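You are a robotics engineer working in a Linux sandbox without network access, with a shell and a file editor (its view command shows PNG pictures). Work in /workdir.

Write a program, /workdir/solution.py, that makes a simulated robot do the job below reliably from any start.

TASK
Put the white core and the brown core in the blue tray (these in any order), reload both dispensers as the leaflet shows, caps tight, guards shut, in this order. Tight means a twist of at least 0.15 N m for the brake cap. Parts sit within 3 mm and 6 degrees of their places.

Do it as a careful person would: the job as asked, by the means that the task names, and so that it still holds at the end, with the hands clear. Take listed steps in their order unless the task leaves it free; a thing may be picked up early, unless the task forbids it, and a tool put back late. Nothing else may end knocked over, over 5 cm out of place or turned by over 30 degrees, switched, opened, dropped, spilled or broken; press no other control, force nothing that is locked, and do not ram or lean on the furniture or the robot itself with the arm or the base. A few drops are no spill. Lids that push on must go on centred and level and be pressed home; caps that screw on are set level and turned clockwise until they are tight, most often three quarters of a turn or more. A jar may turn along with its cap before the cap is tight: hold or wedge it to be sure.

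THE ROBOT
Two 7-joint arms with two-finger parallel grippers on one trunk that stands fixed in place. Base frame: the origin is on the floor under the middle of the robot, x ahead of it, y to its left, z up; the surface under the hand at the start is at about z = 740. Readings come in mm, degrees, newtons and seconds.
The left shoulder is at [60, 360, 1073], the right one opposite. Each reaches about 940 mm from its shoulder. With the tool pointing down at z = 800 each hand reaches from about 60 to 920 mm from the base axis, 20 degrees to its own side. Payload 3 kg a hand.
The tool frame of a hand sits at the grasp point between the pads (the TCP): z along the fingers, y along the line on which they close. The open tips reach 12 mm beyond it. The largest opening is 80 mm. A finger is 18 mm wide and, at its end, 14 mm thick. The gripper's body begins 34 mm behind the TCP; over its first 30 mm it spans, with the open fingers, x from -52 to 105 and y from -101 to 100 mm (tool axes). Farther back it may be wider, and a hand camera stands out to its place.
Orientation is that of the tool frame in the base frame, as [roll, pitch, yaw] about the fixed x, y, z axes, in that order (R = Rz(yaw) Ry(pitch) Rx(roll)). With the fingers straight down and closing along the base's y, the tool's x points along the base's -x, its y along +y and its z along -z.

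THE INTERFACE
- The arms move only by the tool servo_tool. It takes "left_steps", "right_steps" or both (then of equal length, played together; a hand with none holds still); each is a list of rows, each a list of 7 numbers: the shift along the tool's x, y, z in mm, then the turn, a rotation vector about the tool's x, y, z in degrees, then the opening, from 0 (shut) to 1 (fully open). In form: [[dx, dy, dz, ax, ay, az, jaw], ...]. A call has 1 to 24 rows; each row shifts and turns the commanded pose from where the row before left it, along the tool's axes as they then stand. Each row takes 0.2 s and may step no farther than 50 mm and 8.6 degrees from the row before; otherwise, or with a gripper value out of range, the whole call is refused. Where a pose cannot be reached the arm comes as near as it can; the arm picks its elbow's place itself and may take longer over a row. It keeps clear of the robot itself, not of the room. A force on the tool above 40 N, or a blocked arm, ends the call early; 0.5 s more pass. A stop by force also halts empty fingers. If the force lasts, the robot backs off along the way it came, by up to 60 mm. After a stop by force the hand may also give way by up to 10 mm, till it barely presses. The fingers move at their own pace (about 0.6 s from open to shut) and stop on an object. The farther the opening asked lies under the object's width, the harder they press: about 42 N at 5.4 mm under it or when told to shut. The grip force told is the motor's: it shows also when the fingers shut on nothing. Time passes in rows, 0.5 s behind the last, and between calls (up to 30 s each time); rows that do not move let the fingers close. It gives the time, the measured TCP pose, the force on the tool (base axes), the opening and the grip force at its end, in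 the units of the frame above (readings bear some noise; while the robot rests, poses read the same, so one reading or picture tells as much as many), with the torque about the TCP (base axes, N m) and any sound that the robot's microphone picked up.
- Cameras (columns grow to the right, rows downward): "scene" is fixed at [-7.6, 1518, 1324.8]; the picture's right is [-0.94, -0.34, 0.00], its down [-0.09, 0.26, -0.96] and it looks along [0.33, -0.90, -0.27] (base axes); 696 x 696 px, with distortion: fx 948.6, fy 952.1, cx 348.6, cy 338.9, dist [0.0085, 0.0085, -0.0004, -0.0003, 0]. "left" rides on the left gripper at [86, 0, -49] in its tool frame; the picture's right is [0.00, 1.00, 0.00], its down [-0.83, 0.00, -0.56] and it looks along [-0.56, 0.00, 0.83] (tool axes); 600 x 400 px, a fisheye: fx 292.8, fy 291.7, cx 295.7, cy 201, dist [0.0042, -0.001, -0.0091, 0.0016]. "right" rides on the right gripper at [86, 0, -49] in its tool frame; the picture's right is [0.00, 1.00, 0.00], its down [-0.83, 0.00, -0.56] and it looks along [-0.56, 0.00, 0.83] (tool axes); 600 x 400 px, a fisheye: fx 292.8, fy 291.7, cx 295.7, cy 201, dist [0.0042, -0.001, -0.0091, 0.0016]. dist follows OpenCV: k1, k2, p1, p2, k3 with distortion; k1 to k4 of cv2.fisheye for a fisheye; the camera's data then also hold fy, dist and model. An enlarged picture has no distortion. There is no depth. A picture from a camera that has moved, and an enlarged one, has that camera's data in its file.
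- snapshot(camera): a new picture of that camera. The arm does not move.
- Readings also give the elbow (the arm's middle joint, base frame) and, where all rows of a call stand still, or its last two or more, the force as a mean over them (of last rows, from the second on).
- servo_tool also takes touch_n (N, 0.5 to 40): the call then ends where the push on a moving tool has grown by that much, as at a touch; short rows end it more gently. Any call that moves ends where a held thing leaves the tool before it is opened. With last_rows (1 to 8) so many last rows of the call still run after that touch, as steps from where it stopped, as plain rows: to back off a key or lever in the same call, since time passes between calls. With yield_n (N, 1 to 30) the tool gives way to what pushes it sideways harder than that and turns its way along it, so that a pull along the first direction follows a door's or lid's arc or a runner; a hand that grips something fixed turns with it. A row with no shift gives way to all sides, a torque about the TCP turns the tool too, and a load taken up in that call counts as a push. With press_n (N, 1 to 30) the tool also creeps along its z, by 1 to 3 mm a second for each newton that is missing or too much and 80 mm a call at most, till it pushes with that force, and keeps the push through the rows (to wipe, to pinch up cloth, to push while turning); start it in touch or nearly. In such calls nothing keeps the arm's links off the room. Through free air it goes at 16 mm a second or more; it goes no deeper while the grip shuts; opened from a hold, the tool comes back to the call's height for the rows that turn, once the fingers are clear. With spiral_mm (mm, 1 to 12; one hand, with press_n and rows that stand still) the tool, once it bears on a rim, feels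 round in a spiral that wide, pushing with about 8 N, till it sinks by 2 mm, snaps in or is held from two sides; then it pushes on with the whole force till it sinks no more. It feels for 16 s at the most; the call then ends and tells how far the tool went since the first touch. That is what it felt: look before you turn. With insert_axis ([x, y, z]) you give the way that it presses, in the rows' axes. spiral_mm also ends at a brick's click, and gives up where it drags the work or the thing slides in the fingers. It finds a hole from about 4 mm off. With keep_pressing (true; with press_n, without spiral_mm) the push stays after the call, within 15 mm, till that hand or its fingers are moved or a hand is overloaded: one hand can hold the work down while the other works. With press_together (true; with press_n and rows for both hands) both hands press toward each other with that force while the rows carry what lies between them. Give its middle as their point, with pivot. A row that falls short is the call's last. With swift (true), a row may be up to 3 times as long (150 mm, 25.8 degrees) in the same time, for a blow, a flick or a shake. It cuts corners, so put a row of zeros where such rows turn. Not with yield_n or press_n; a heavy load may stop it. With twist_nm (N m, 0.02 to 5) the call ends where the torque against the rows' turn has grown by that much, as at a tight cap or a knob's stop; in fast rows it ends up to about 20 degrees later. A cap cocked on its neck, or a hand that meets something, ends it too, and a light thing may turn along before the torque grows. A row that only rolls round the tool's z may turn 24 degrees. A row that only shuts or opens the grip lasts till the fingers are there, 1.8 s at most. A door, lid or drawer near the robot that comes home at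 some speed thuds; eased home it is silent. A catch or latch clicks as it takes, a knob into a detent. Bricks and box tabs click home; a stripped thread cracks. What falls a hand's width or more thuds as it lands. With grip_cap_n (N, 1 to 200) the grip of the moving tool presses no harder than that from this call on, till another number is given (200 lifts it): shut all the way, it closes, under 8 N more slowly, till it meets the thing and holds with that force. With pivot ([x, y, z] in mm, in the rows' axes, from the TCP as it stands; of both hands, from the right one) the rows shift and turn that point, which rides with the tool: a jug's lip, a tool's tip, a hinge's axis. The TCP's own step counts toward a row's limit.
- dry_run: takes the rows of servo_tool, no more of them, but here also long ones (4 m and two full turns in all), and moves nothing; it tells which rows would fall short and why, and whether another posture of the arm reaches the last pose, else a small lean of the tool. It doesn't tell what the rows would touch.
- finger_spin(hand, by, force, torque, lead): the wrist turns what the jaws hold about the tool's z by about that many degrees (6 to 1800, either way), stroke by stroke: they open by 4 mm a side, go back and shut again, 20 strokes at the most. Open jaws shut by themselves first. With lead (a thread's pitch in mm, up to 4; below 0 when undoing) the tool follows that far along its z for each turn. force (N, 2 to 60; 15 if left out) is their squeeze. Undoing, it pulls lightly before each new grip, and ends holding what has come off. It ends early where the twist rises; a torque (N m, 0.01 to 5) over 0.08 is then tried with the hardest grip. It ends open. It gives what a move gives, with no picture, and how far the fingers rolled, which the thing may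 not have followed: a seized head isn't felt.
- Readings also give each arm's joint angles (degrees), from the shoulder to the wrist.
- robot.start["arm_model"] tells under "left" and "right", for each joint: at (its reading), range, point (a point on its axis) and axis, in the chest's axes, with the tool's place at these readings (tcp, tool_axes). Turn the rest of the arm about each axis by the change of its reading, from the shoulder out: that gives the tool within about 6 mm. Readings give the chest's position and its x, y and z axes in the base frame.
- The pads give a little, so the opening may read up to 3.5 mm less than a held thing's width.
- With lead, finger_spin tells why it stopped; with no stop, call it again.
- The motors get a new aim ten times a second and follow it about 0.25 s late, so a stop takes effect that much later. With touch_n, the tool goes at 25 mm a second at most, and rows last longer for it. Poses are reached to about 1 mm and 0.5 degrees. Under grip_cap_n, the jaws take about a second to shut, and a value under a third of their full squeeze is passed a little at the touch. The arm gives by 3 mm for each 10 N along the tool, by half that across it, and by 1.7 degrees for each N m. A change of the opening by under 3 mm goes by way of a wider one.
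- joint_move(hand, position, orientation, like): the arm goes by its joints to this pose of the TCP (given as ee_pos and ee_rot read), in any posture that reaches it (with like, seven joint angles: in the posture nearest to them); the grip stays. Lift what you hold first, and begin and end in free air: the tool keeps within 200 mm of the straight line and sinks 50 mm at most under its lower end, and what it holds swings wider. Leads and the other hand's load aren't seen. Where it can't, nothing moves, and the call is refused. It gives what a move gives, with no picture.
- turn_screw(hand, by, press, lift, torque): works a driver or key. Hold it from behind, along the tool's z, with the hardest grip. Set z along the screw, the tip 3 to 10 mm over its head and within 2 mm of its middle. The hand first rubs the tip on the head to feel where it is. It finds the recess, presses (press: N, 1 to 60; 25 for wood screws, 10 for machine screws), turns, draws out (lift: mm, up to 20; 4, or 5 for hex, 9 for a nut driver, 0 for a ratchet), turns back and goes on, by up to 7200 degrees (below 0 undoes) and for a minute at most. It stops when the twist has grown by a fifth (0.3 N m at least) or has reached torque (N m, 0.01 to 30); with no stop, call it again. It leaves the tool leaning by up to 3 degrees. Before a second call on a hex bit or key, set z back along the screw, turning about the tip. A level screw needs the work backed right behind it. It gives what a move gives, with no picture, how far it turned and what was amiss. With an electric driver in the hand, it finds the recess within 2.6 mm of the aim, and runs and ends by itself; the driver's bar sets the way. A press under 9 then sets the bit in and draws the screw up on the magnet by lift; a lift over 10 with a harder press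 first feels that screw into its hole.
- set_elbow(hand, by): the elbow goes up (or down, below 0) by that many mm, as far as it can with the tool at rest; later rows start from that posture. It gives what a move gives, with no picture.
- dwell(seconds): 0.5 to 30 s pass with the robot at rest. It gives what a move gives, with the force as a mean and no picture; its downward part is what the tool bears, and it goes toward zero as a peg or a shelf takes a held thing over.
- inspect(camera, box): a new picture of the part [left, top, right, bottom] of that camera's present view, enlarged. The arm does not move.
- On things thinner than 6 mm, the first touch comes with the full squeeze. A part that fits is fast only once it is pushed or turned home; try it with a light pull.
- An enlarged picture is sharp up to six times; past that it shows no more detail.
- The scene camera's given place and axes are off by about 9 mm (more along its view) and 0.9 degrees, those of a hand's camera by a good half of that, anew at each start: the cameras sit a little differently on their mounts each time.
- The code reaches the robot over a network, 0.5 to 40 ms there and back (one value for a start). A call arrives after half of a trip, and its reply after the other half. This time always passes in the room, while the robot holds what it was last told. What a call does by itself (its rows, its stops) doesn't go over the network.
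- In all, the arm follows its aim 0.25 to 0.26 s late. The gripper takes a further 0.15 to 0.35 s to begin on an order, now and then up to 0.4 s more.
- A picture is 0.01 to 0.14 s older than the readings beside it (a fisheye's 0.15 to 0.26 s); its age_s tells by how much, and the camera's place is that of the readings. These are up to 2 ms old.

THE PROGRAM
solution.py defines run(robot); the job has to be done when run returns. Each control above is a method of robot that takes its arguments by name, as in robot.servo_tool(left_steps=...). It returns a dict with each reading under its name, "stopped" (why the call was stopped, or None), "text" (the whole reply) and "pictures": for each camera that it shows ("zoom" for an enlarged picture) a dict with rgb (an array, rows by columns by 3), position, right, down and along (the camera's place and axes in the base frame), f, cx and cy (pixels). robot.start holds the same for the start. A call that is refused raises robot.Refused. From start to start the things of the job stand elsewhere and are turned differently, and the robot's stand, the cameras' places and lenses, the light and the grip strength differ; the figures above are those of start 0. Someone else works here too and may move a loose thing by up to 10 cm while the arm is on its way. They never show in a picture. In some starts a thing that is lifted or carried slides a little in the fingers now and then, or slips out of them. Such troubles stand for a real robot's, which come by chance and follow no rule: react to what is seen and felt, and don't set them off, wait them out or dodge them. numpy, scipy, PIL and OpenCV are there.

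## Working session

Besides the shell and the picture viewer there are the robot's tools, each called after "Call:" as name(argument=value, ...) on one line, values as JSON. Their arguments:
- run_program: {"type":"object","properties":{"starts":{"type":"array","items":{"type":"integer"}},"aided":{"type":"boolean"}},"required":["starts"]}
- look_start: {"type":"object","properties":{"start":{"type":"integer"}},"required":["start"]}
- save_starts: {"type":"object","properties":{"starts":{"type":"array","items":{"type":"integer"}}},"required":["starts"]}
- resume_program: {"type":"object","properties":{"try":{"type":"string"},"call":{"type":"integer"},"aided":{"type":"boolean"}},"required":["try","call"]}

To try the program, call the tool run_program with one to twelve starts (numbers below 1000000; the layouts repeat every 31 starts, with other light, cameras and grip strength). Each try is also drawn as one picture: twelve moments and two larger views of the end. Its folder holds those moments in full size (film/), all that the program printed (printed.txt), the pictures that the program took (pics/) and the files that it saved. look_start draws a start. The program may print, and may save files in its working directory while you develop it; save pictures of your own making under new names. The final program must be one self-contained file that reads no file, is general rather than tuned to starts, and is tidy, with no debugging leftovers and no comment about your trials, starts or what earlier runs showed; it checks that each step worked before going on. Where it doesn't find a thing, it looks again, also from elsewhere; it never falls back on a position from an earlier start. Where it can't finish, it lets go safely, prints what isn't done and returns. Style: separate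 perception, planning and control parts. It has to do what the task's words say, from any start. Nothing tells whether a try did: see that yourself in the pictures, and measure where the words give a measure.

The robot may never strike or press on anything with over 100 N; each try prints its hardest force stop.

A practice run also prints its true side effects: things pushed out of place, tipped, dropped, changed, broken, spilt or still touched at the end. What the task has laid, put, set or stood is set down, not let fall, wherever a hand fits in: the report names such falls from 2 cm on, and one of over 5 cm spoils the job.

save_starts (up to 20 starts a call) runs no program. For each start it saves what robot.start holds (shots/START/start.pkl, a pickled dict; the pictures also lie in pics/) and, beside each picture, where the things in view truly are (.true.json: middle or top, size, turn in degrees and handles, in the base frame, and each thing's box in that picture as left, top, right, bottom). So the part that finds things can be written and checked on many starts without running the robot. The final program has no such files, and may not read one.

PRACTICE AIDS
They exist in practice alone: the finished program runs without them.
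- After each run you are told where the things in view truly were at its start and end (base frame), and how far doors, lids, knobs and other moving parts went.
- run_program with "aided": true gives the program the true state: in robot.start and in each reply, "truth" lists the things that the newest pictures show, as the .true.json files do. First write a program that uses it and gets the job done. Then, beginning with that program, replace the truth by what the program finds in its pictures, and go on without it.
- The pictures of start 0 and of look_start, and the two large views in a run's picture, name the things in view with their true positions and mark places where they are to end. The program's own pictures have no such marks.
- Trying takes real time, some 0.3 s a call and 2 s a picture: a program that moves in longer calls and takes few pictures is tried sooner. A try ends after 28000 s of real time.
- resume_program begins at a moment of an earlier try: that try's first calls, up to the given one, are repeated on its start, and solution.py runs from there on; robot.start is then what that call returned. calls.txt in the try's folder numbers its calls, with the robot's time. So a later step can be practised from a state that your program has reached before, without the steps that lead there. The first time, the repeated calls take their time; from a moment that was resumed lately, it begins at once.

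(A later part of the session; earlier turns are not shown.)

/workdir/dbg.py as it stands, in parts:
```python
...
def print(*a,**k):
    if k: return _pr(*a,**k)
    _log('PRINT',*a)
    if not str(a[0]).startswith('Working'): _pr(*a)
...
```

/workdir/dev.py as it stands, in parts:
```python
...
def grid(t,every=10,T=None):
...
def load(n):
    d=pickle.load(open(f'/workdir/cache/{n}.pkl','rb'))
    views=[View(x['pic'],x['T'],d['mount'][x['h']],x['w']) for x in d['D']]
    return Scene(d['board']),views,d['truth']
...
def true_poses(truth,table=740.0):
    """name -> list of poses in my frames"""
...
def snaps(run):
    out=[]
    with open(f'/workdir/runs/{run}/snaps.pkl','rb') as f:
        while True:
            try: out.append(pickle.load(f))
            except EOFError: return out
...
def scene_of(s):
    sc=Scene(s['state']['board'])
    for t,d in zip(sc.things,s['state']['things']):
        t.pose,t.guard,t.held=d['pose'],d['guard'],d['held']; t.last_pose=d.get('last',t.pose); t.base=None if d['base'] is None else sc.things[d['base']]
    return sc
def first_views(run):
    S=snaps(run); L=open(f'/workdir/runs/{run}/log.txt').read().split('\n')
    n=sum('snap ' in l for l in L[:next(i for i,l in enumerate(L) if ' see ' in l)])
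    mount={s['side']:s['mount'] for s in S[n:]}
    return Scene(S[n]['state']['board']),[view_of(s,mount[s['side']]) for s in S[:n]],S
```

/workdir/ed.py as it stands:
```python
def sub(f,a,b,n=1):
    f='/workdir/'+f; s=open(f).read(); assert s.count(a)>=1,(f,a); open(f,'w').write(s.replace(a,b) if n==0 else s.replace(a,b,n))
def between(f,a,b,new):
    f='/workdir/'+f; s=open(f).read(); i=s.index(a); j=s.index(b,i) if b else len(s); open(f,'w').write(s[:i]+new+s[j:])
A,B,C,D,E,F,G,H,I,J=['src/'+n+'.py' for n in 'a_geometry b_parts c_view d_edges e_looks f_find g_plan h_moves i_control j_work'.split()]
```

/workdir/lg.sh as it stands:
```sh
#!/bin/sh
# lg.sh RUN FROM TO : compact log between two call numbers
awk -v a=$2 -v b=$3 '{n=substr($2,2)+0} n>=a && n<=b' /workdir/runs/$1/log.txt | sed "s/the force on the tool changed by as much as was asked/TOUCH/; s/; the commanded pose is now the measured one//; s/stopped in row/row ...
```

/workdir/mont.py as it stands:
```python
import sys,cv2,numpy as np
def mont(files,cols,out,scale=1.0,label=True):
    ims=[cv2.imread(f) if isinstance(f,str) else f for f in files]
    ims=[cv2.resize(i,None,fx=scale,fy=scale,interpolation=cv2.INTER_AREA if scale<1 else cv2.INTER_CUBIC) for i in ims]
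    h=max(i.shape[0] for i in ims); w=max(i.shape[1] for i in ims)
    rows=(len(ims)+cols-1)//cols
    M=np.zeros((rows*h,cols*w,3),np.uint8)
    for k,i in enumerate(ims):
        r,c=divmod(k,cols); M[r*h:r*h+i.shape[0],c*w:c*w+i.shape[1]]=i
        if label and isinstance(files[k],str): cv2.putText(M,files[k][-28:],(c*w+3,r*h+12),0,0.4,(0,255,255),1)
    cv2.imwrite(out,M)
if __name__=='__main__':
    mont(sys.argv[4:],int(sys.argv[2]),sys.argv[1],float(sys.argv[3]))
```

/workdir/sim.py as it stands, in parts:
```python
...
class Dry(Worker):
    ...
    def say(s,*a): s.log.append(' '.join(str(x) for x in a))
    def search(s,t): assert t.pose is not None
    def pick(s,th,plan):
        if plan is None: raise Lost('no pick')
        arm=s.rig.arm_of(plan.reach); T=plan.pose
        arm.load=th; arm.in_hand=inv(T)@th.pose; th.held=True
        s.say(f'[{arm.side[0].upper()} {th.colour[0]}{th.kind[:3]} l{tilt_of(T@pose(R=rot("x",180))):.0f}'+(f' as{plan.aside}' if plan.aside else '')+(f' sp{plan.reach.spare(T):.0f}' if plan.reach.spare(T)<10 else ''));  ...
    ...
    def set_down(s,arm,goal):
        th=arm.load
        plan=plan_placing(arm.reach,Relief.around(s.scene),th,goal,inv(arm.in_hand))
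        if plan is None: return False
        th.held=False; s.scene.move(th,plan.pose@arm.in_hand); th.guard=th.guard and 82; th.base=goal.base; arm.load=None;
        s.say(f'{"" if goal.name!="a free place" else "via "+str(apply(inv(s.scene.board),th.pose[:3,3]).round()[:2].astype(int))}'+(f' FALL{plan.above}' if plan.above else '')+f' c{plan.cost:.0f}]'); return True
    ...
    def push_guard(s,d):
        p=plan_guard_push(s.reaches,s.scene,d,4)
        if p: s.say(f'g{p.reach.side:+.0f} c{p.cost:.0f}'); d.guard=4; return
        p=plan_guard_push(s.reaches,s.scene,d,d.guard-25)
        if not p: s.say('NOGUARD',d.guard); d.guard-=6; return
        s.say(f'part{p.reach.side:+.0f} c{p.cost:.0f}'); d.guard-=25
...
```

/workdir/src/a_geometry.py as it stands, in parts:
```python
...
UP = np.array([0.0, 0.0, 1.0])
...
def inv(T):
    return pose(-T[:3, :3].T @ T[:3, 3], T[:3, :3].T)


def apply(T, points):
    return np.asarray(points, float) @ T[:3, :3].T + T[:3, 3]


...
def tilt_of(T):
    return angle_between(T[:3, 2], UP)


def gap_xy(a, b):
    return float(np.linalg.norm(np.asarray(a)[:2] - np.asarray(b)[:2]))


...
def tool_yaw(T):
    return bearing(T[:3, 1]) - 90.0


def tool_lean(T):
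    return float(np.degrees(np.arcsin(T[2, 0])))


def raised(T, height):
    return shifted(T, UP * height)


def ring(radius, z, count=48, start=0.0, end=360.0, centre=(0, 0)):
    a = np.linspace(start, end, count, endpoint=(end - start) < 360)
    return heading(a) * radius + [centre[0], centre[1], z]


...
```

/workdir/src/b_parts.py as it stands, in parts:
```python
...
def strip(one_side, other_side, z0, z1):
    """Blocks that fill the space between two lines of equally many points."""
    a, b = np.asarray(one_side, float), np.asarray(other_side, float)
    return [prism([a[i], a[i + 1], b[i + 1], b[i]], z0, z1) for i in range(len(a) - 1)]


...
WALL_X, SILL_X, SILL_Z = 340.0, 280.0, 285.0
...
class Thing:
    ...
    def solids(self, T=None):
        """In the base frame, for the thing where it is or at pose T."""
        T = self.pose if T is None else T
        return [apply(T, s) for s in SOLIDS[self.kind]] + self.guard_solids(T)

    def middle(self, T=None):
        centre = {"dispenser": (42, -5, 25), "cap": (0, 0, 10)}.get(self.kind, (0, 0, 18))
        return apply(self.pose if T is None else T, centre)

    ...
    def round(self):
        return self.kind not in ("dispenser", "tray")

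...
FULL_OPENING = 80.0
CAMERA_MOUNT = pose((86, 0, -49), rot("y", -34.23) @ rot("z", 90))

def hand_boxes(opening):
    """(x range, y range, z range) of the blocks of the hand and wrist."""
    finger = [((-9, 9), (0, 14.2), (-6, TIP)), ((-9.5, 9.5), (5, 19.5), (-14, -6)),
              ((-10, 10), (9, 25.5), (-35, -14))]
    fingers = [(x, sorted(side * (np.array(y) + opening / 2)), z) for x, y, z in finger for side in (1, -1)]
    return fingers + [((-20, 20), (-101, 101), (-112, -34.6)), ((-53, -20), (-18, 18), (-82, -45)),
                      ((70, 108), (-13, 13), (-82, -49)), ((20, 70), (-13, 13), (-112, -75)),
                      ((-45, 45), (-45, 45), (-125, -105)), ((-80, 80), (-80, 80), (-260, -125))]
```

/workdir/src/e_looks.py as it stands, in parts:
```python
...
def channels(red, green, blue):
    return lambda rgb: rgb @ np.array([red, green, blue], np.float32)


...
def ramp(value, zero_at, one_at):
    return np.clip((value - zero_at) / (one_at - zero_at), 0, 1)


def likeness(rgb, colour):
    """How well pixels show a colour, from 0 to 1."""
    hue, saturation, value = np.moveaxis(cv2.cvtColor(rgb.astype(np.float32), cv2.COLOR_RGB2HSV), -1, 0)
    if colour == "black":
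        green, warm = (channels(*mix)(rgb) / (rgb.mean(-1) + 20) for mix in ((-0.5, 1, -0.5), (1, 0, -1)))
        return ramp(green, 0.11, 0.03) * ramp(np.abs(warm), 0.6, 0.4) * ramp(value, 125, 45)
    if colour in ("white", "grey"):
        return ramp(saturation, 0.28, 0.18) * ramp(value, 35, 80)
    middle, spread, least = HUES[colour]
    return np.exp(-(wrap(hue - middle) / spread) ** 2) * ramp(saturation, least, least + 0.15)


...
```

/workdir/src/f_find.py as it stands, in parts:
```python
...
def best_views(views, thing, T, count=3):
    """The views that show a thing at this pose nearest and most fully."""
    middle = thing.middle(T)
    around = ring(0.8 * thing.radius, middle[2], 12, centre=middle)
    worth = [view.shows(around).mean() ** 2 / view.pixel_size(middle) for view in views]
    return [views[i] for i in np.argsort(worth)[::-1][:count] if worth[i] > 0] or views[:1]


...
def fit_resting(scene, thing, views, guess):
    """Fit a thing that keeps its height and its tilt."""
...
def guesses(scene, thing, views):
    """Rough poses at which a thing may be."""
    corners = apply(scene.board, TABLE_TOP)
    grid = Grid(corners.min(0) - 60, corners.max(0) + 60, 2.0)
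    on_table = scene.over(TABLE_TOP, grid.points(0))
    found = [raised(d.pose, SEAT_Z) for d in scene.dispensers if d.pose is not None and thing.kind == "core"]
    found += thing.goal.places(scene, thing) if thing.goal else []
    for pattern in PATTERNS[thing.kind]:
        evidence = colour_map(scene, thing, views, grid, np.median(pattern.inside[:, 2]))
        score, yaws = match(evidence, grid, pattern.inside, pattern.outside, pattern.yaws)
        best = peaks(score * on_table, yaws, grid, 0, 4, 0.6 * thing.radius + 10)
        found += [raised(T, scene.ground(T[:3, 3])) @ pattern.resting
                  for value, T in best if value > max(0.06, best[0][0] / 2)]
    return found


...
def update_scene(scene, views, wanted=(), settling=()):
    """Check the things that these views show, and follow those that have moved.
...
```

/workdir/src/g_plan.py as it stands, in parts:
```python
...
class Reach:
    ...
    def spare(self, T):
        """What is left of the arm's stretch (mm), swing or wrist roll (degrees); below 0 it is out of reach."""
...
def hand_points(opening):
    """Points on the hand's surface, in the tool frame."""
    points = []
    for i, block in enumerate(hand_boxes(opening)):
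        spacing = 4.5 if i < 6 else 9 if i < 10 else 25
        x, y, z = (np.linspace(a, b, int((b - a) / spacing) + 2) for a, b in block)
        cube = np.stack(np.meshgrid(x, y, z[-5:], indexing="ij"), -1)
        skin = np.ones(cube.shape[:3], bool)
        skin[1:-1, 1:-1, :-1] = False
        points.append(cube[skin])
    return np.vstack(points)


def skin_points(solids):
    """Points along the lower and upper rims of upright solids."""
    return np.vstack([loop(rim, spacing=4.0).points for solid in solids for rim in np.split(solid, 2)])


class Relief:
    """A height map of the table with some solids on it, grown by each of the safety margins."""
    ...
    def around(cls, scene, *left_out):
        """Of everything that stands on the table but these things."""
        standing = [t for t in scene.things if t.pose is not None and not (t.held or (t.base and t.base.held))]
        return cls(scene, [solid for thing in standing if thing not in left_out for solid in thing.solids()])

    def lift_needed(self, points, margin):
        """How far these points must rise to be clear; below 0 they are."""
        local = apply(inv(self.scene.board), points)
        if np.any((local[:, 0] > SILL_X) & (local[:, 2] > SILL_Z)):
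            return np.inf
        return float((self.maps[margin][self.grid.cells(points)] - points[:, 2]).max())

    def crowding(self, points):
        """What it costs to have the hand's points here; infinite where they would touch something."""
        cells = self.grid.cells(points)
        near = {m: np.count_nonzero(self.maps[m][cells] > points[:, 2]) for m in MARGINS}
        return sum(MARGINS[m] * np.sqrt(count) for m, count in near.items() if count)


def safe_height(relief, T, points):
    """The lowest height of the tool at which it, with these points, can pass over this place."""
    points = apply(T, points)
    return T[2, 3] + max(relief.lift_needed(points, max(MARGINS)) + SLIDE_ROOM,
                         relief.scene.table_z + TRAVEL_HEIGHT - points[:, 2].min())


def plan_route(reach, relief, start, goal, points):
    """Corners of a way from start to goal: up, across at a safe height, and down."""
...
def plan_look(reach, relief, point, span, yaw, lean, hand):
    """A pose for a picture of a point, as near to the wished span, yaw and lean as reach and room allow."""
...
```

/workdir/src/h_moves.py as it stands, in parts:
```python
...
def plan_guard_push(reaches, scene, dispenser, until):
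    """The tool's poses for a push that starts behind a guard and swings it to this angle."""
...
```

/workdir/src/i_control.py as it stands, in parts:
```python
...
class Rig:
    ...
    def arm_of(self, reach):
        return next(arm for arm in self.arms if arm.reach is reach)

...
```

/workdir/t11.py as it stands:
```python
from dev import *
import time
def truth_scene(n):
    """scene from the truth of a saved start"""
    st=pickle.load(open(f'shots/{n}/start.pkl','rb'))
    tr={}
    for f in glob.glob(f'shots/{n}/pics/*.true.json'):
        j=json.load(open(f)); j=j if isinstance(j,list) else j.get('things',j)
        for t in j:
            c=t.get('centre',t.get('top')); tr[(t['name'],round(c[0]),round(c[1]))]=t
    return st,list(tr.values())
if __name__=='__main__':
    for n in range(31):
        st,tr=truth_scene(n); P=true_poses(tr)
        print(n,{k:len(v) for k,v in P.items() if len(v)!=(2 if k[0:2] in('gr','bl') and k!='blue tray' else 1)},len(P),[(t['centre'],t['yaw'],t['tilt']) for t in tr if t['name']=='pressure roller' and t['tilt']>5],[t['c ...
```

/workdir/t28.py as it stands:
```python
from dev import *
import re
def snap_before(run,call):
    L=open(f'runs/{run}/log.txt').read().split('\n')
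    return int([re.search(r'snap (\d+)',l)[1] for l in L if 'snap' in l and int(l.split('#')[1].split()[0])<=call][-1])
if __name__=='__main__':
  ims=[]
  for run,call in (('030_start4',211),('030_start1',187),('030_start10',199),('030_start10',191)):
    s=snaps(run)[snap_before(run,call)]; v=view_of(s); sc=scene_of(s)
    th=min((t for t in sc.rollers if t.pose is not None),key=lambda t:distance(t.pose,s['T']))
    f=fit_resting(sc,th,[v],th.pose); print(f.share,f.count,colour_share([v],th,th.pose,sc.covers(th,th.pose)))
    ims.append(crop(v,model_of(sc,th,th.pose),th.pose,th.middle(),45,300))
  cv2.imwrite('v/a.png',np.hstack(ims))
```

View /workdir/v/a.png

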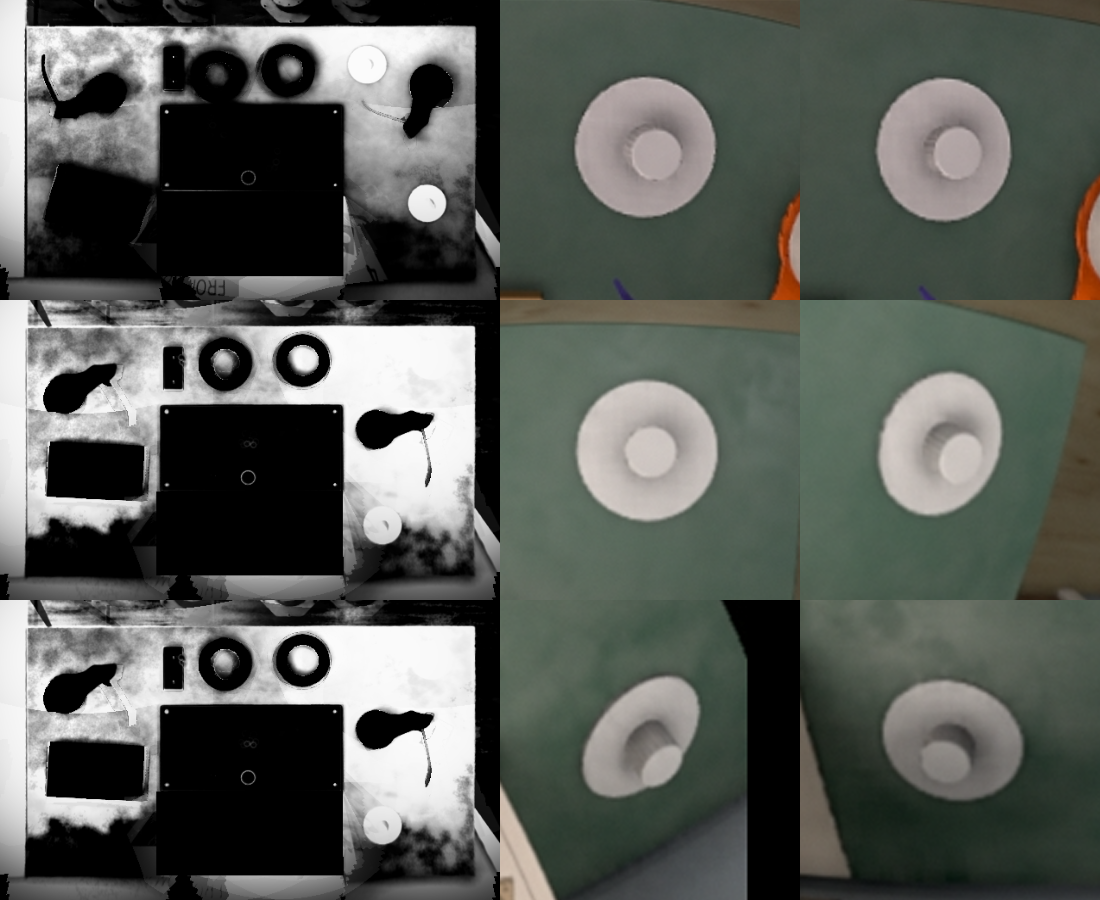

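```bash
cd /workdir; export OMP_NUM_THREADS=1 OPENBLAS_NUM_THREADS=1; python - <<'EOF'
from ed import *
between(E,'    if colour == "black":\n        green','    middle, spread','''    green, warm = (channels(*mix)(rgb) / (rgb.mean(-1) + 20) for mix in ((-0.5, 1, -0.5), (1, 0, -1)))
    if colour == "black":
        return ramp(green, 0.11, 0.03) * ramp(np.abs(warm), 0.6, 0.4) * ramp(value, 125, 45)
    if colour in ("white", "grey"):
        return ramp(green, 0.13, 0.05) * ramp(saturation, 0.3, 0.2) * ramp(np.log(value + 1), np.log(25), np.log(200))
''')
sub(F,'yaws, grid, 0, 4, 0.6','yaws, grid, 0, 5, 0.6')
sub(F,'best[0][0] / 2)]','best[0][0] / 2.5)]')
EOF
cat > t37.py <<'EOF'
from dev import *
import time
for run in sys.argv[1:]:
    sc,views,S=first_views(run); t0=time.time(); out=[]
    truth=[t for s in S[:len(views)] for t in s['truth']]; P=true_poses(truth)
    update_scene(sc,views,sc.things); t1=time.time()
    for th in sc.things:
        if th.pose is None: out.append(f'NONE {th}'); continue
        f=fit_resting(sc,th,best_views(views,th,th.pose),th.pose)
        L=P[f'{th.colour} {th.kind}']
        e=min(gap_xy(th.middle(),th.middle(T)) for T in L) if L else -1
        out.append(f'{f.share:.2f}'+(f' t{tilt_of(th.pose):.0f}' if tilt_of(th.pose)>.1 else '')+(f' !!{th.kind}{e:.1f}' if e>2 else ''))
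    print(run,'|'.join(out),round(t1-t0),flush=True)
EOF
python t37.py 033_start{1,4,21,2,5,6,7,9} > o1.txt & python t37.py 033_start{20,25} 030_start{0,8,10,15,17,30} > o2.txt; wait; cat o1.txt o2.txt
cat > t38.py <<'EOF'
from t28 import *
for run,call in (('033_start5',114),('033_start4',300)):
    s=snaps(run)[snap_before(run,call)]; sc=scene_of(s); print(sc.board[:3,3],s['T'][:3,3],tool_yaw(s['T']),tool_lean(s['T']))
EOF
python t38.py; ./lg.sh 033_start4 298 303 | grep " \. " | cut -c1-120;  ./lg.sh 033_start5 111 115 | grep " \. " | cut -c1-120
```

```text
033_start1 0.80|0.87|0.83|0.93|0.88|0.93|0.87|0.97|0.96|1.00|0.97 35
033_start4 0.74|0.93|0.88|0.93|0.87|0.84 t0|0.98|0.94|0.90|0.81|0.97 32
033_start21 0.75|0.83|0.85|0.92|0.88|1.00|0.88|0.92|0.89|0.95|0.96 31
033_start2 0.83|0.84|0.92|0.96|0.88|0.89|0.94|0.92|0.98|0.94|0.82 32
033_start5 0.82|0.84|0.88|0.96|0.91|0.94|0.86|0.94|0.91|0.90|0.74 39
033_start6 0.85|0.85|0.81|0.92|0.89|0.83|0.99|1.00|0.93|0.94|0.94 37
033_start7 0.83|0.95|0.85|0.90|0.90|0.81 t1|0.94|0.94|0.92|1.00|0.93 36
033_start9 0.80|0.85|0.82|0.91|0.89|0.99|0.96|0.98|0.97|0.95|0.94 36
033_start20 0.81|0.79|0.97|0.93|0.89|1.00|0.88|0.99|0.74|0.86|0.91 37
033_start25 0.83|0.84|0.69|0.92|0.88|0.88|0.99|0.93|0.96|0.95|0.96 34
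030_start0 0.77|0.86|0.93|0.90|0.92|0.99|0.95|0.92|0.95|0.97|0.93 t90 36
030_start8 0.86|0.81|0.81|0.97|0.87|1.00|1.00|0.86|0.89|0.98|1.00 35
030_start10 0.74|0.83|0.83|0.93|0.85|0.83|0.91|0.95|0.96|0.95|0.69 t90 44
030_start15 0.79|0.80|0.73|0.95|0.84|0.89|0.95|0.92|0.93|0.83|0.87 40
030_start17 0.80|0.81|0.87|0.91|0.92|0.99|0.83|0.94|0.86|1.00|0.97 34
030_start30 0.87|0.84|0.83|0.97|0.91|0.87|1.00|0.95|0.84|0.81|0.96 t69 40
[ 593.08 -134.73  752.3 ] [ 787.3 -453.8  864.4] -267.96561404441155 9.9
[543.16 -84.77 752.23] [526.1 106.5 923.7] -186.5 9.799999999999999
 543.1 #299 . R 24 [ 388.9 -454.4 1025.8] [ 179.7 -0.4 -172.7] F [ 0.5 0.2 -0.1] w 33.8 J [ 14 -38 -30] 
 544.1 #300 . R 2 [ 381.5 -478.8 1031. ] [-179.9 -0.1 -180. ] F [ 0.7 -0.8 -0.6] w 33.8 J [ 10 -39 -30] 
 550.3 #301 . L 23 [738.2 270.8 982.2] [-179.4 -14.7 29.5] F [-0.1 -0.9 -0.8] w 80.0 J [ 134 -48 -109] 
 211.1 #111 . R 6 [ 412.7 -427.8 826.4] [179.8 -9.9 157. ] F [-0.1 -0.1 -0.6] w 4.8 J [ 38 6 -47] 
 215.3 #112 . R 17 [ 787.4 -453.9 864.4] [-179.8 -10. -87.9] F [-0.3 -0.7 -0.3] w 4.8 J [ 10 47 -20] 
 223.2 #115 . R 24 [466.4 17.1 857.5] [-179.9 -10. 174.2] F [-0.7 0. 0.6] w 4.8 J [ 66 25 -25] 
```

```bash
cd /workdir; python - <<'EOF'
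import cv2,numpy as np,glob
ims=[cv2.resize(cv2.imread(glob.glob(f'shots/{n}/pics/*scene.png')[0]),(500,500),interpolation=cv2.INTER_AREA) for n in (4,5,6,1,21,13)]
cv2.imwrite('v/a.png',np.vstack([np.hstack(ims[:3]),np.hstack(ims[3:])]))
EOF
```

```text
(no output)
```

View /workdir/v/a.png

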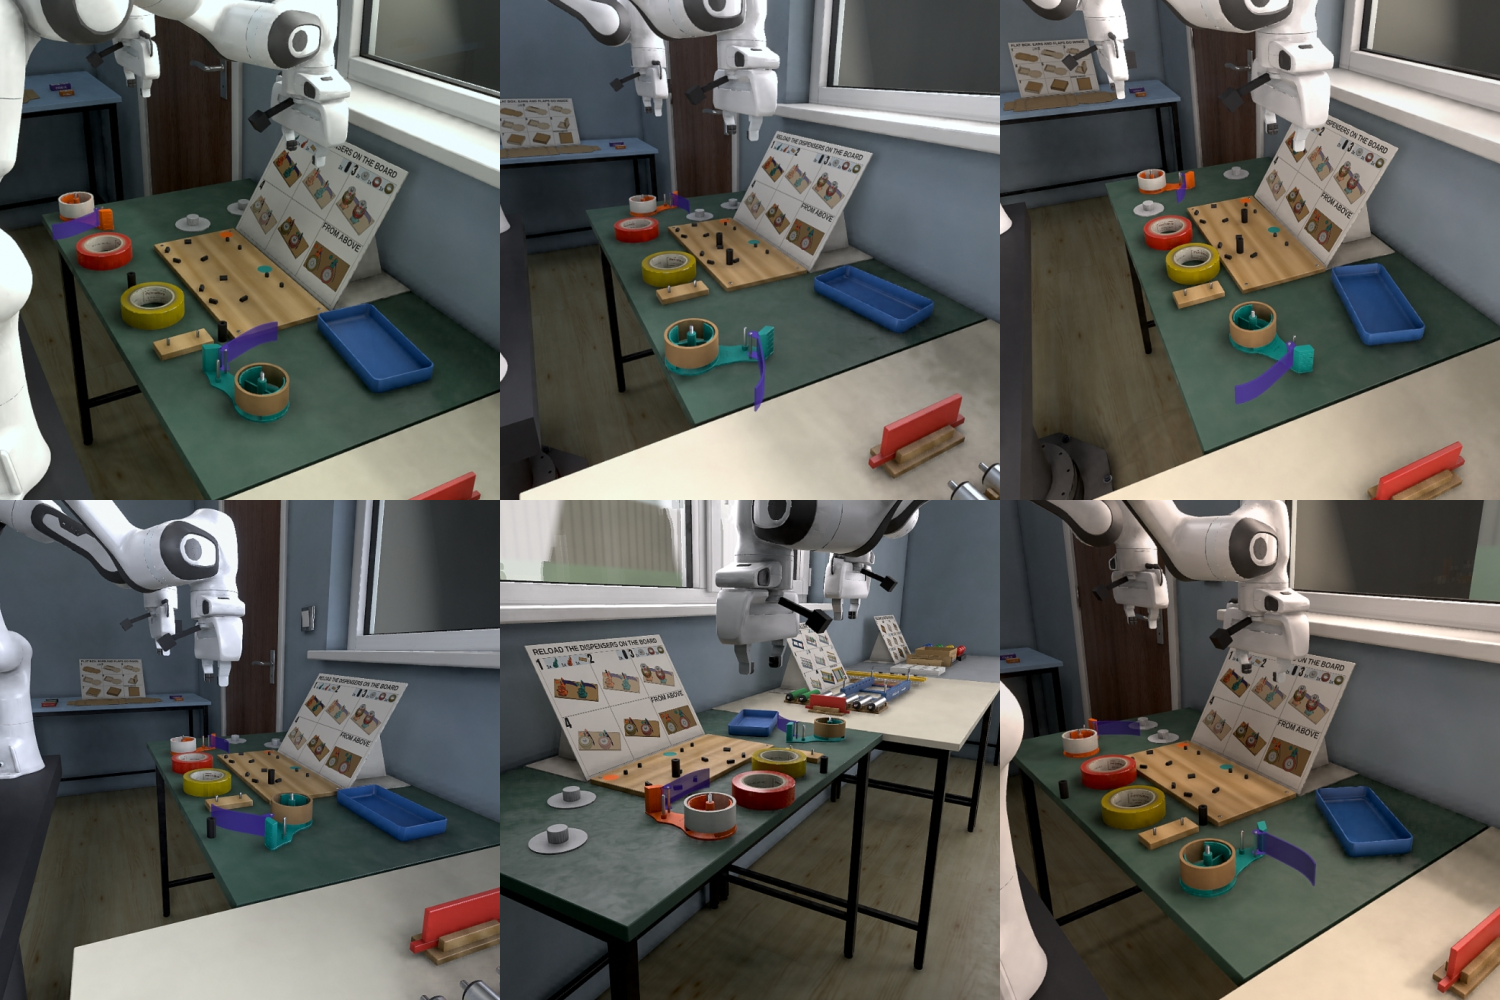

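```bash
cd /workdir; export OMP_NUM_THREADS=1 OPENBLAS_NUM_THREADS=1; python - <<'EOF'
from ed import *
sub(B,''',
                      ((-45, 45), (-45, 45), (-125, -105)), ((-80, 80), (-80, 80), (-260, -125))]''',''',
                      ((-45, 45), (-45, 45), (-125, -105))]''')
sub(B,'''"""(x range, y range, z range) of the blocks of the hand and wrist."""''','''"""(x range, y range, z range) of the blocks of the hand."""''')
sub(B,'''CAMERA_MOUNT = ''','''WRIST = np.vstack([ring(85, z, 24) for z in range(-260, -124, 27)])
CAMERA_MOUNT = ''')
sub(G,'''    """Points on the hand's surface, in the tool frame."""
    points = []''','''    """Points on the surface of the hand and wrist, in the tool frame."""
    points = [WRIST]''')
between(G,'    def lift_needed','        near = {m','''    def at_sill(self, points):
        local = apply(inv(self.scene.board), points)
        return np.any((local[:, 0] > SILL_X) & (local[:, 2] > SILL_Z))

    def lift_needed(self, points, margin):
        """How far these points must rise to be clear; below 0 they are."""
        if self.at_sill(points):
            return np.inf
        return float((self.maps[margin][self.grid.cells(points)] - points[:, 2]).max())

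    def crowding(self, points):
        """What it costs to have the hand's points here; infinite where they or their way down would touch something."""
        if self.at_sill(points + (8, 0, 150)):
            return np.inf
        cells = self.grid.cells(points)
''')
sub('sim.py','''        arm=s.rig.arm_of(plan.reach); T=plan.pose
''','''        arm=s.rig.arm_of(plan.reach); T=plan.pose; arm.opening=plan.opening; s.chk(arm,T)
''')
sub('sim.py','''        th.held=False; s.scene.move''','''        s.chk(arm,plan.pose,goal.entry)
        th.held=False; s.scene.move''')
sub('sim.py','''    def search(s,t)''','''    def chk(s,arm,T,entry=None):
        rel=Relief.around(s.scene); pts=hand_points(25) if arm.load is None else np.vstack([hand_points(25),skin_points(arm.load.solids(arm.in_hand))])
        if entry is not None:
            L=plan_look(arm.reach,rel,apply(T@arm.in_hand,UP*entry),160,tool_yaw(T),tool_lean(T),pts)
            if L is None: s.say('NOLOOK')
            else:
                if abs(tool_lean(L)-tool_lean(T))>1: s.say(f'tip{tool_lean(L)-tool_lean(T):.0f}')
                try: plan_route(arm.reach,rel,arm.aim,L,pts); arm.aim=L
                except Trouble: s.say('NOROUTE1')
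        h=safe_height(rel,T,pts)
        if not np.isfinite(h): s.say('SILL'); return
        H=raised(T,max(h-T[2,3],30))
        if arm.reach.spare(H)<-3: s.say('HOVERSHORT')
        try: plan_route(arm.reach,rel,arm.aim,H,pts)
        except Trouble: s.say('NOROUTE')
        arm.aim=H
    def search(s,t)''')
sub('sim.py','''        p=plan_guard_push(s.reaches,s.scene,d,d.guard-25)
''','''        p=plan_guard_push(s.reaches,s.scene,d,d.guard-25) or plan_guard_push(s.reaches,s.scene,d,d.guard-10)
''')
sub('sim.py','th.guard and 82','th.guard and 72')
EOF
(timeout 570 python sim.py $(seq 0 15) > o1.txt 2>&1 & timeout 570 python sim.py $(seq 16 30) > o2.txt 2>&1; wait); cat o1.txt o2.txt | python -c "
import sys,re
for l in sys.stdin:
    items=re.findall(r'\[[LR] .*?c\d+\]',l)
    odd=[i for i in items if re.search('NO|SILL|HOVER|tip|FALL|c[1-9]\d\]',i)]
    print(l[:16],len(items),'via',l.count('via'),' '.join(odd),l[l.rfind(']')+1:].strip()[-60:])"
```

```text
0 [ 643. -135.]  11 via 1  tw+1 sp69 g-1 c0 g-1 c1 12
1 [693.  15.] [R 11 via 1  tw+1 sp96 g-1 c2 g+1 c1 11
2 [743. -85.] [L 12 via 2 [R brol l25 FALL4 c10] [R rrol l10 tip-5 c4] [L yrol l10 tip-5 c4] tw+1 sp70 g-1 c4 g+1 c10 18
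3 [743. -85.] [R 12 via 2 [R bcor l0 tip-5 c3] [R brol l25 FALL4 c10] [R rrol l10 tip-5 c4] [L yrol l10 tip-5 c4] tw+1 sp70 g-1 c4 g+1 c10 19
4 [543. -85.] [L 11 via 1  tw+1 sp68 g-1 c0 g+1 c0 15
5 [ 593. -135.]  12 via 2 [R bcor l0 tip-5 c2] tw+1 sp64 g-1 c0 g-1 c0 15
6 [643. -35.] [L 13 via 3  tw+1 sp85 g-1 c0 g+1 c1 16
7 [693.  65.] [L 12 via 2 [R wcor l0 tip-5 c0] tw+1 sp105 g-1 c4 g+1 c1 13
8 [693. -35.] [R 11 via 1 [L rrol l10 tip-5 c4] tw+1 sp88 g-1 c1 g+1 c2 12
9 [693. -85.] [R 12 via 2  tw+1 sp80 g-1 c1 g+1 c4 15
10 [693.  15.] [ 12 via 2  tw+1 sp96 g-1 c2 g+1 c1 16
11 [643. -85.] [ 13 via 3  tw+1 sp77 g-1 c0 g+1 c1 18
12 [693.  15.] [ 13 via 3  tw+1 sp96 g-1 c2 g+1 c1 16
13 [543. -85.] [ 11 via 1  tw+1 sp68 g-1 c0 g+1 c0 13
14 [643. -85.] [ 11 via 1  tw+1 sp77 g-1 c0 g+1 c1 13
15 [693. -85.] [ 12 via 2  tw+1 sp80 g-1 c1 g+1 c4 15
16 [643. -35.] [ 12 via 2  tw+1 sp85 g-1 c0 g+1 c1 11
17 [743. -35.] [ 13 via 3 [R rrol l10 tip-10 c4] tw+1 sp86 g-1 c5 g+1 c7 20
18 [543. -85.] [ 12 via 2  tw+1 sp68 g-1 c0 g+1 c0 14
19 [543. -85.] [ 10 via 0  tw+1 sp68 g-1 c0 g+1 c0 12
20 [693. -35.] [ 12 via 2  tw+1 sp88 g-1 c1 g+1 c2 16
21 [793. -85.] [ 11 via 1 [R brol l25 FALL16 c20] tw+1 sp23 g-1 c10 part-1 c27 g-1 c14 30
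22 [643. -85.] [ 11 via 1  tw+1 sp77 g-1 c0 g+1 c1 14
23 [643. -85.] [ 11 via 1  tw+1 sp77 g-1 c0 g+1 c1 13
24 [643. -35.] [ 11 via 1  tw+1 sp85 g-1 c0 g+1 c1 12
25 [693.  15.] [ 13 via 3  tw+1 sp97 g-1 c2 g+1 c1 18
26 [643. -85.] [ 11 via 1 [R bcor l10 tip-5 c1] tw+1 sp77 g-1 c0 g+1 c1 16
27 [ 593. -135.] 12 via 2  tw+1 sp64 g-1 c0 g-1 c0 13
28 [ 593. -135.] 11 via 1  tw+1 sp64 g-1 c0 g-1 c0 13
29 [643. -35.] [ 13 via 3  tw+1 sp85 g-1 c0 g+1 c1 15
30 [643. -85.] [ 10 via 1  tw+1 sp49 FAIL no pick 11<string>:5: SyntaxWarning: invalid escape sequence '\d'
```

```bash
cd /workdir && wc -l src/*.py && cat src/a_geometry.py src/b_parts.py
```

```text
  145 src/a_geometry.py
  153 src/b_parts.py
  114 src/c_view.py
  136 src/d_edges.py
  124 src/e_looks.py
  298 src/f_find.py
  153 src/g_plan.py
  219 src/h_moves.py
  161 src/i_control.py
  459 src/j_work.py
 1962 total
"""Reload two hand tape dispensers as the leaflet shows.

Parts of this file: geometry and part models, perception, planning, control, the job.
Lengths are in mm and angles in degrees; a pose is a 4 x 4 matrix in the base frame.
"""
from collections import Counter
from contextlib import suppress
from functools import lru_cache, partial
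from itertools import product
from types import SimpleNamespace as Plan

import cv2
import numpy as np
from scipy.optimize import least_squares
from scipy.spatial.transform import Rotation

# ======================================================================== geometry

UP = np.array([0.0, 0.0, 1.0])


class Trouble(Exception):
    """A step did not work out; it may be tried again."""


class Dropped(Trouble):
    """The thing in the hand has left it."""


class Lost(Exception):
    """There is no use in trying again."""


def rot(axis, degrees):
    return Rotation.from_euler(axis, degrees, degrees=True).as_matrix()


def rotvec(R):
    return Rotation.from_matrix(R).as_rotvec(degrees=True)


def from_rotvec(v):
    return Rotation.from_rotvec(v, degrees=True).as_matrix()


def pose(p=(0, 0, 0), R=None):
    T = np.eye(4)
    T[:3, 3] = p
    if R is not None:
        T[:3, :3] = R
    return T


def flat(x, y, z, yaw=0.0):
    """Pose of a thing that stands upright."""
    return pose((x, y, z), rot("z", yaw))


def shifted(T, shift):
    return pose(T[:3, 3] + shift, T[:3, :3])


def inv(T):
    return pose(-T[:3, :3].T @ T[:3, 3], T[:3, :3].T)


def apply(T, points):
    return np.asarray(points, float) @ T[:3, :3].T + T[:3, 3]


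def unit(v):
    v = np.asarray(v, float)
    return v / np.maximum(np.linalg.norm(v, axis=-1, keepdims=True), 1e-9)


def wrap(degrees):
    return (degrees + 180.0) % 360.0 - 180.0


def heading(degrees):
    a = np.radians(degrees)
    return np.stack([np.cos(a), np.sin(a), np.zeros_like(a)], axis=-1)


def bearing(v):
    return float(np.degrees(np.arctan2(v[1], v[0])))


def yaw_of(T):
    return bearing(T[:3, 0])


def angle_between(a, b):
    return float(np.degrees(np.arccos(np.clip(unit(a) @ unit(b), -1, 1))))


def tilt_of(T):
    return angle_between(T[:3, 2], UP)


def gap_xy(a, b):
    return float(np.linalg.norm(np.asarray(a)[:2] - np.asarray(b)[:2]))


def distance(a, b):
    """Between the origins of two poses."""
    return float(np.linalg.norm(a[:3, 3] - b[:3, 3]))


def turn_between(a, b):
    """The smallest rotation that takes direction a to direction b."""
    return from_rotvec(unit(np.cross(a, b)) * angle_between(a, b))


def pointing_down(yaw, lean=0.0):
    """Tool axes with the fingers down. At yaw 0 the camera is on the robot's side; lean raises it."""
    return rot("z", yaw) @ np.diag([-1.0, 1.0, -1.0]) @ rot("y", lean)


def tool_yaw(T):
    return bearing(T[:3, 1]) - 90.0


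def tool_lean(T):
    return float(np.degrees(np.arcsin(T[2, 0])))


def raised(T, height):
    return shifted(T, UP * height)


def ring(radius, z, count=48, start=0.0, end=360.0, centre=(0, 0)):
    a = np.linspace(start, end, count, endpoint=(end - start) < 360)
    return heading(a) * radius + [centre[0], centre[1], z]


def prism(outline, z0, z1):
    outline = np.asarray(outline, float)[:, :2]
    return np.vstack([np.c_[outline, np.full(len(outline), z)] for z in (z0, z1)])


def rectangle(length, width, centre=(0, 0), yaw=0.0):
    corners = np.array([[1, 1, 0], [-1, 1, 0], [-1, -1, 0], [1, -1, 0]]) * [length / 2, width / 2, 0]
    return apply(flat(centre[0], centre[1], 0, yaw), corners)[:, :2]



# ======================================================================== the parts
# A solid is the vertex array of a convex block; a part is a list of solids in its own frame,
# whose origin is the middle of its foot.


def top_of(solid):
    return float(solid[:, 2].max())


def disc(radius, z0, z1, centre=(0, 0)):
    return prism(ring(radius, 0, 24 if radius < 20 else 60, centre=centre), z0, z1)


def strip(one_side, other_side, z0, z1):
    """Blocks that fill the space between two lines of equally many points."""
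    a, b = np.asarray(one_side, float), np.asarray(other_side, float)
    return [prism([a[i], a[i + 1], b[i + 1], b[i]], z0, z1) for i in range(len(a) - 1)]


def band(inner, outer, z0, z1, start=0.0, end=359.99):
    count = int((end - start) / 15) + 2
    return strip(ring(inner, 0, count, start, end), ring(outer, 0, count, start, end), z0, z1)


def box(x, y, z):
    return prism([(x[0], y[0]), (x[1], y[0]), (x[1], y[1]), (x[0], y[1])], *z)


TABLE_Z = 740.0

# The board's frame is that of the right-hand nest, on the board's top, with x toward the leaflet.
BOARD_THICKNESS = 12.2
BOARD_SLAB = box((-55, 145), (-152, 264), (-BOARD_THICKNESS, 0))
NEST_Y = {"teal": 0.0, "orange": 190.0}
NEST_DOT, NEST_DOT_RADIUS = (114.9, 47.95), 15.9
NEST_STOPS = ([apply(flat(0, 0, 0, a), np.vstack([box((44.6, 53), (-8, 8), (0, 0))[:4],
                                                  box((46.5, 53), (-8, 8), (7.5, 7.5))[:4]]))
               for a in (70, 145, -145, -70)]
              + [np.vstack([disc(4.4, 0, 6.7, peg), ring(3.1, 8.9, 24, centre=peg)])
                 for peg in ((103.4, 17.2), (109.9, -32.7))])
BOARD_STOPS = [stop + [0, y, 0] for y in NEST_Y.values() for stop in NEST_STOPS]
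LEAFLET = [box((146 + 4 * i, 345), (-165, 268), (-BOARD_THICKNESS, 7.0 * i)) for i in range(38)]
RACK = box((-192, -92), (-146, -102), (-BOARD_THICKNESS, 1.8))
RACK_PINS = [disc(2.5, 0, 15, (x, -124)) for x in (-170, -114)]
TABLE_TOP = box((-243, 340), (-465, 568), (-BOARD_THICKNESS, -BOARD_THICKNESS))
WALL_X, SILL_X, SILL_Z = 340.0, 280.0, 285.0

# A dispenser's frame is in the middle of its hub, with x toward the blade.
SEAT_Z = 12.0
HUB_TOP, CAP_SEAT, STUD_TOP = 46.0, 50.3, 61.0
PIN, PIN_TOP = (86.8, 3.6), 46.0
HINGE = (92.0, -21.2)
PLATE_X = (25, 35, 42, 52, 60, 68, 80, 89, 93, 105, 119)
PLATE = [disc(43.9, 0, 3.7)] + strip(
    np.c_[PLATE_X, (35, 28.3, 23.2, 19.6, 16.8, 15.6, 16.5, 17.1, 16.0, 7.1, -0.3)],
    np.c_[PLATE_X, (-33, -29.7, -27.9, -26.3, -25.4, -24.7, -23.7, -25.3, -26.3, -27, -24)], 0, 3.7)
HUB_INNER, HUB_OUTER, HUB_RIM = 33.7, 36.9, 44.6
HUB = [s for a in (0, 180) for s in band(HUB_INNER, HUB_OUTER, 0, HUB_RIM, a - 52, a + 52)]
NOSE = prism([(132.3, -9), (120.5, -3), (104.5, -19.5), (104.7, -26.5), (116.3, -26.5)], 0, 50)
FITTINGS = [disc(7, 0, 46.6), disc(3, 0, STUD_TOP), disc(3, 0, PIN_TOP, PIN), disc(8, 5, 51, HINGE)]

# The guard in the frame of its hinge, as it stands at GUARD_OPEN degrees; at 0 it is home.
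GUARD_OPEN, GUARD_TOP = 70.0, 49.5
GUARD_FACE = np.array([(13, 3.2), (10.6, -33.8), (7.7, -68.8), (6.3, -78.8), (4.3, -88.8), (1.2, -98.8),
                       (-3.7, -108.8), (-9, -116.3), (-14.5, -122.8)])
GUARD = strip(GUARD_FACE, GUARD_FACE - [2.2, 0], SEAT_Z, GUARD_TOP)

CORE_INNER, CORE_OUTER, CORE_HEIGHT = 37.8, 42.5, 36.0
ROLL_INNER, ROLL_OUTER, ROLL_HEIGHT = 38.1, 60.0, 35.0
ROLLER_RADIUS, ROLLER_HEIGHT = 8.5, 36.0
END_OVER_END = pose(UP * ROLLER_HEIGHT, rot("x", 180))
CAP_RADIUS, KNOB_RADIUS, CAP_HEIGHT = 43.0, 15.0, 23.0
TRAY_SIZE, TRAY_HEIGHT, TRAY_FLOOR = (215.0, 115.0), 29.5, 4.0
TRAY_OUTSIDE = np.vstack([ring(9, z, 4, a, a + 90, corner) for size, z in (((188, 89), 0), ((197, 97), TRAY_HEIGHT))
                          for a, corner in zip((0, 90, 180, 270), rectangle(*size))])

SOLIDS = {
    "dispenser": PLATE + HUB + [NOSE] + FITTINGS,
    "core": band(CORE_INNER, CORE_OUTER, 0, CORE_HEIGHT),
    "roll": band(ROLL_INNER, ROLL_OUTER, 0, ROLL_HEIGHT),
    "roller": [disc(ROLLER_RADIUS, 0, ROLLER_HEIGHT)],
    "cap": [disc(CAP_RADIUS, 0, 3), disc(KNOB_RADIUS, 0, CAP_HEIGHT)],
    "tray": strip(rectangle(*TRAY_SIZE)[[0, 1, 2, 3, 0]],
                  rectangle(205, 105)[[0, 1, 2, 3, 0]], 0, TRAY_HEIGHT),
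}


def guard_frame(angle):
    return flat(*HINGE, 0, angle - GUARD_OPEN)


class Thing:
    """A loose part: its kind and colour, and its pose once it has been seen."""

    def __init__(self, colour, kind, T=None):
        self.colour, self.kind, self.pose = colour, kind, T
        self.guard = GUARD_OPEN if kind == "dispenser" else None
        self.last_pose = T  # kept while the thing is out of sight
        self.base = None  # the dispenser or tray that carries it
        self.goal, self.held = None, False

    def __str__(self):
        return f"the {self.colour} {self.kind}"

    def guard_solids(self, T):
        return [] if self.guard is None else [apply(T @ guard_frame(self.guard), s) for s in GUARD]

    def solids(self, T=None):
        """In the base frame, for the thing where it is or at pose T."""
        T = self.pose if T is None else T
        return [apply(T, s) for s in SOLIDS[self.kind]] + self.guard_solids(T)

    def middle(self, T=None):
        centre = {"dispenser": (42, -5, 25), "cap": (0, 0, 10)}.get(self.kind, (0, 0, 18))
        return apply(self.pose if T is None else T, centre)

    def motion_since(self, T):
        """The rigid motion that brought the thing from pose T to where it is, less a round thing's spin."""
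        if not self.round:
            return self.pose @ inv(T)
        axis = self.pose[:3, 2] * np.sign(self.pose[:3, 2] @ T[:3, 2] + 1e-9)
        return pose(self.middle(), turn_between(T[:3, 2], axis)) @ pose(-self.middle(T))

    @property
    def done(self):
        return self.goal is not None and self.goal.met(self)

    @property
    def round(self):
        return self.kind not in ("dispenser", "tray")

    @property
    def radius(self):
        return {"dispenser": 95, "core": 48, "roll": 65, "roller": 22, "cap": 46, "tray": 125}[self.kind]


# The hand in the tool frame. The camera's axes are right, down and along its view.
TIP = 12.0
FULL_OPENING = 80.0
WRIST = np.vstack([ring(85, z, 24) for z in range(-260, -124, 27)])
CAMERA_MOUNT = pose((86, 0, -49), rot("y", -34.23) @ rot("z", 90))


def hand_boxes(opening):
    """(x range, y range, z range) of the blocks of the hand."""
    finger = [((-9, 9), (0, 14.2), (-6, TIP)), ((-9.5, 9.5), (5, 19.5), (-14, -6)),
              ((-10, 10), (9, 25.5), (-35, -14))]
    fingers = [(x, sorted(side * (np.array(y) + opening / 2)), z) for x, y, z in finger for side in (1, -1)]
    return fingers + [((-20, 20), (-101, 101), (-112, -34.6)), ((-53, -20), (-18, 18), (-82, -45)),
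                      ((70, 108), (-13, 13), (-82, -49)), ((20, 70), (-13, 13), (-112, -75)),
                      ((-45, 45), (-45, 45), (-125, -105))]
```

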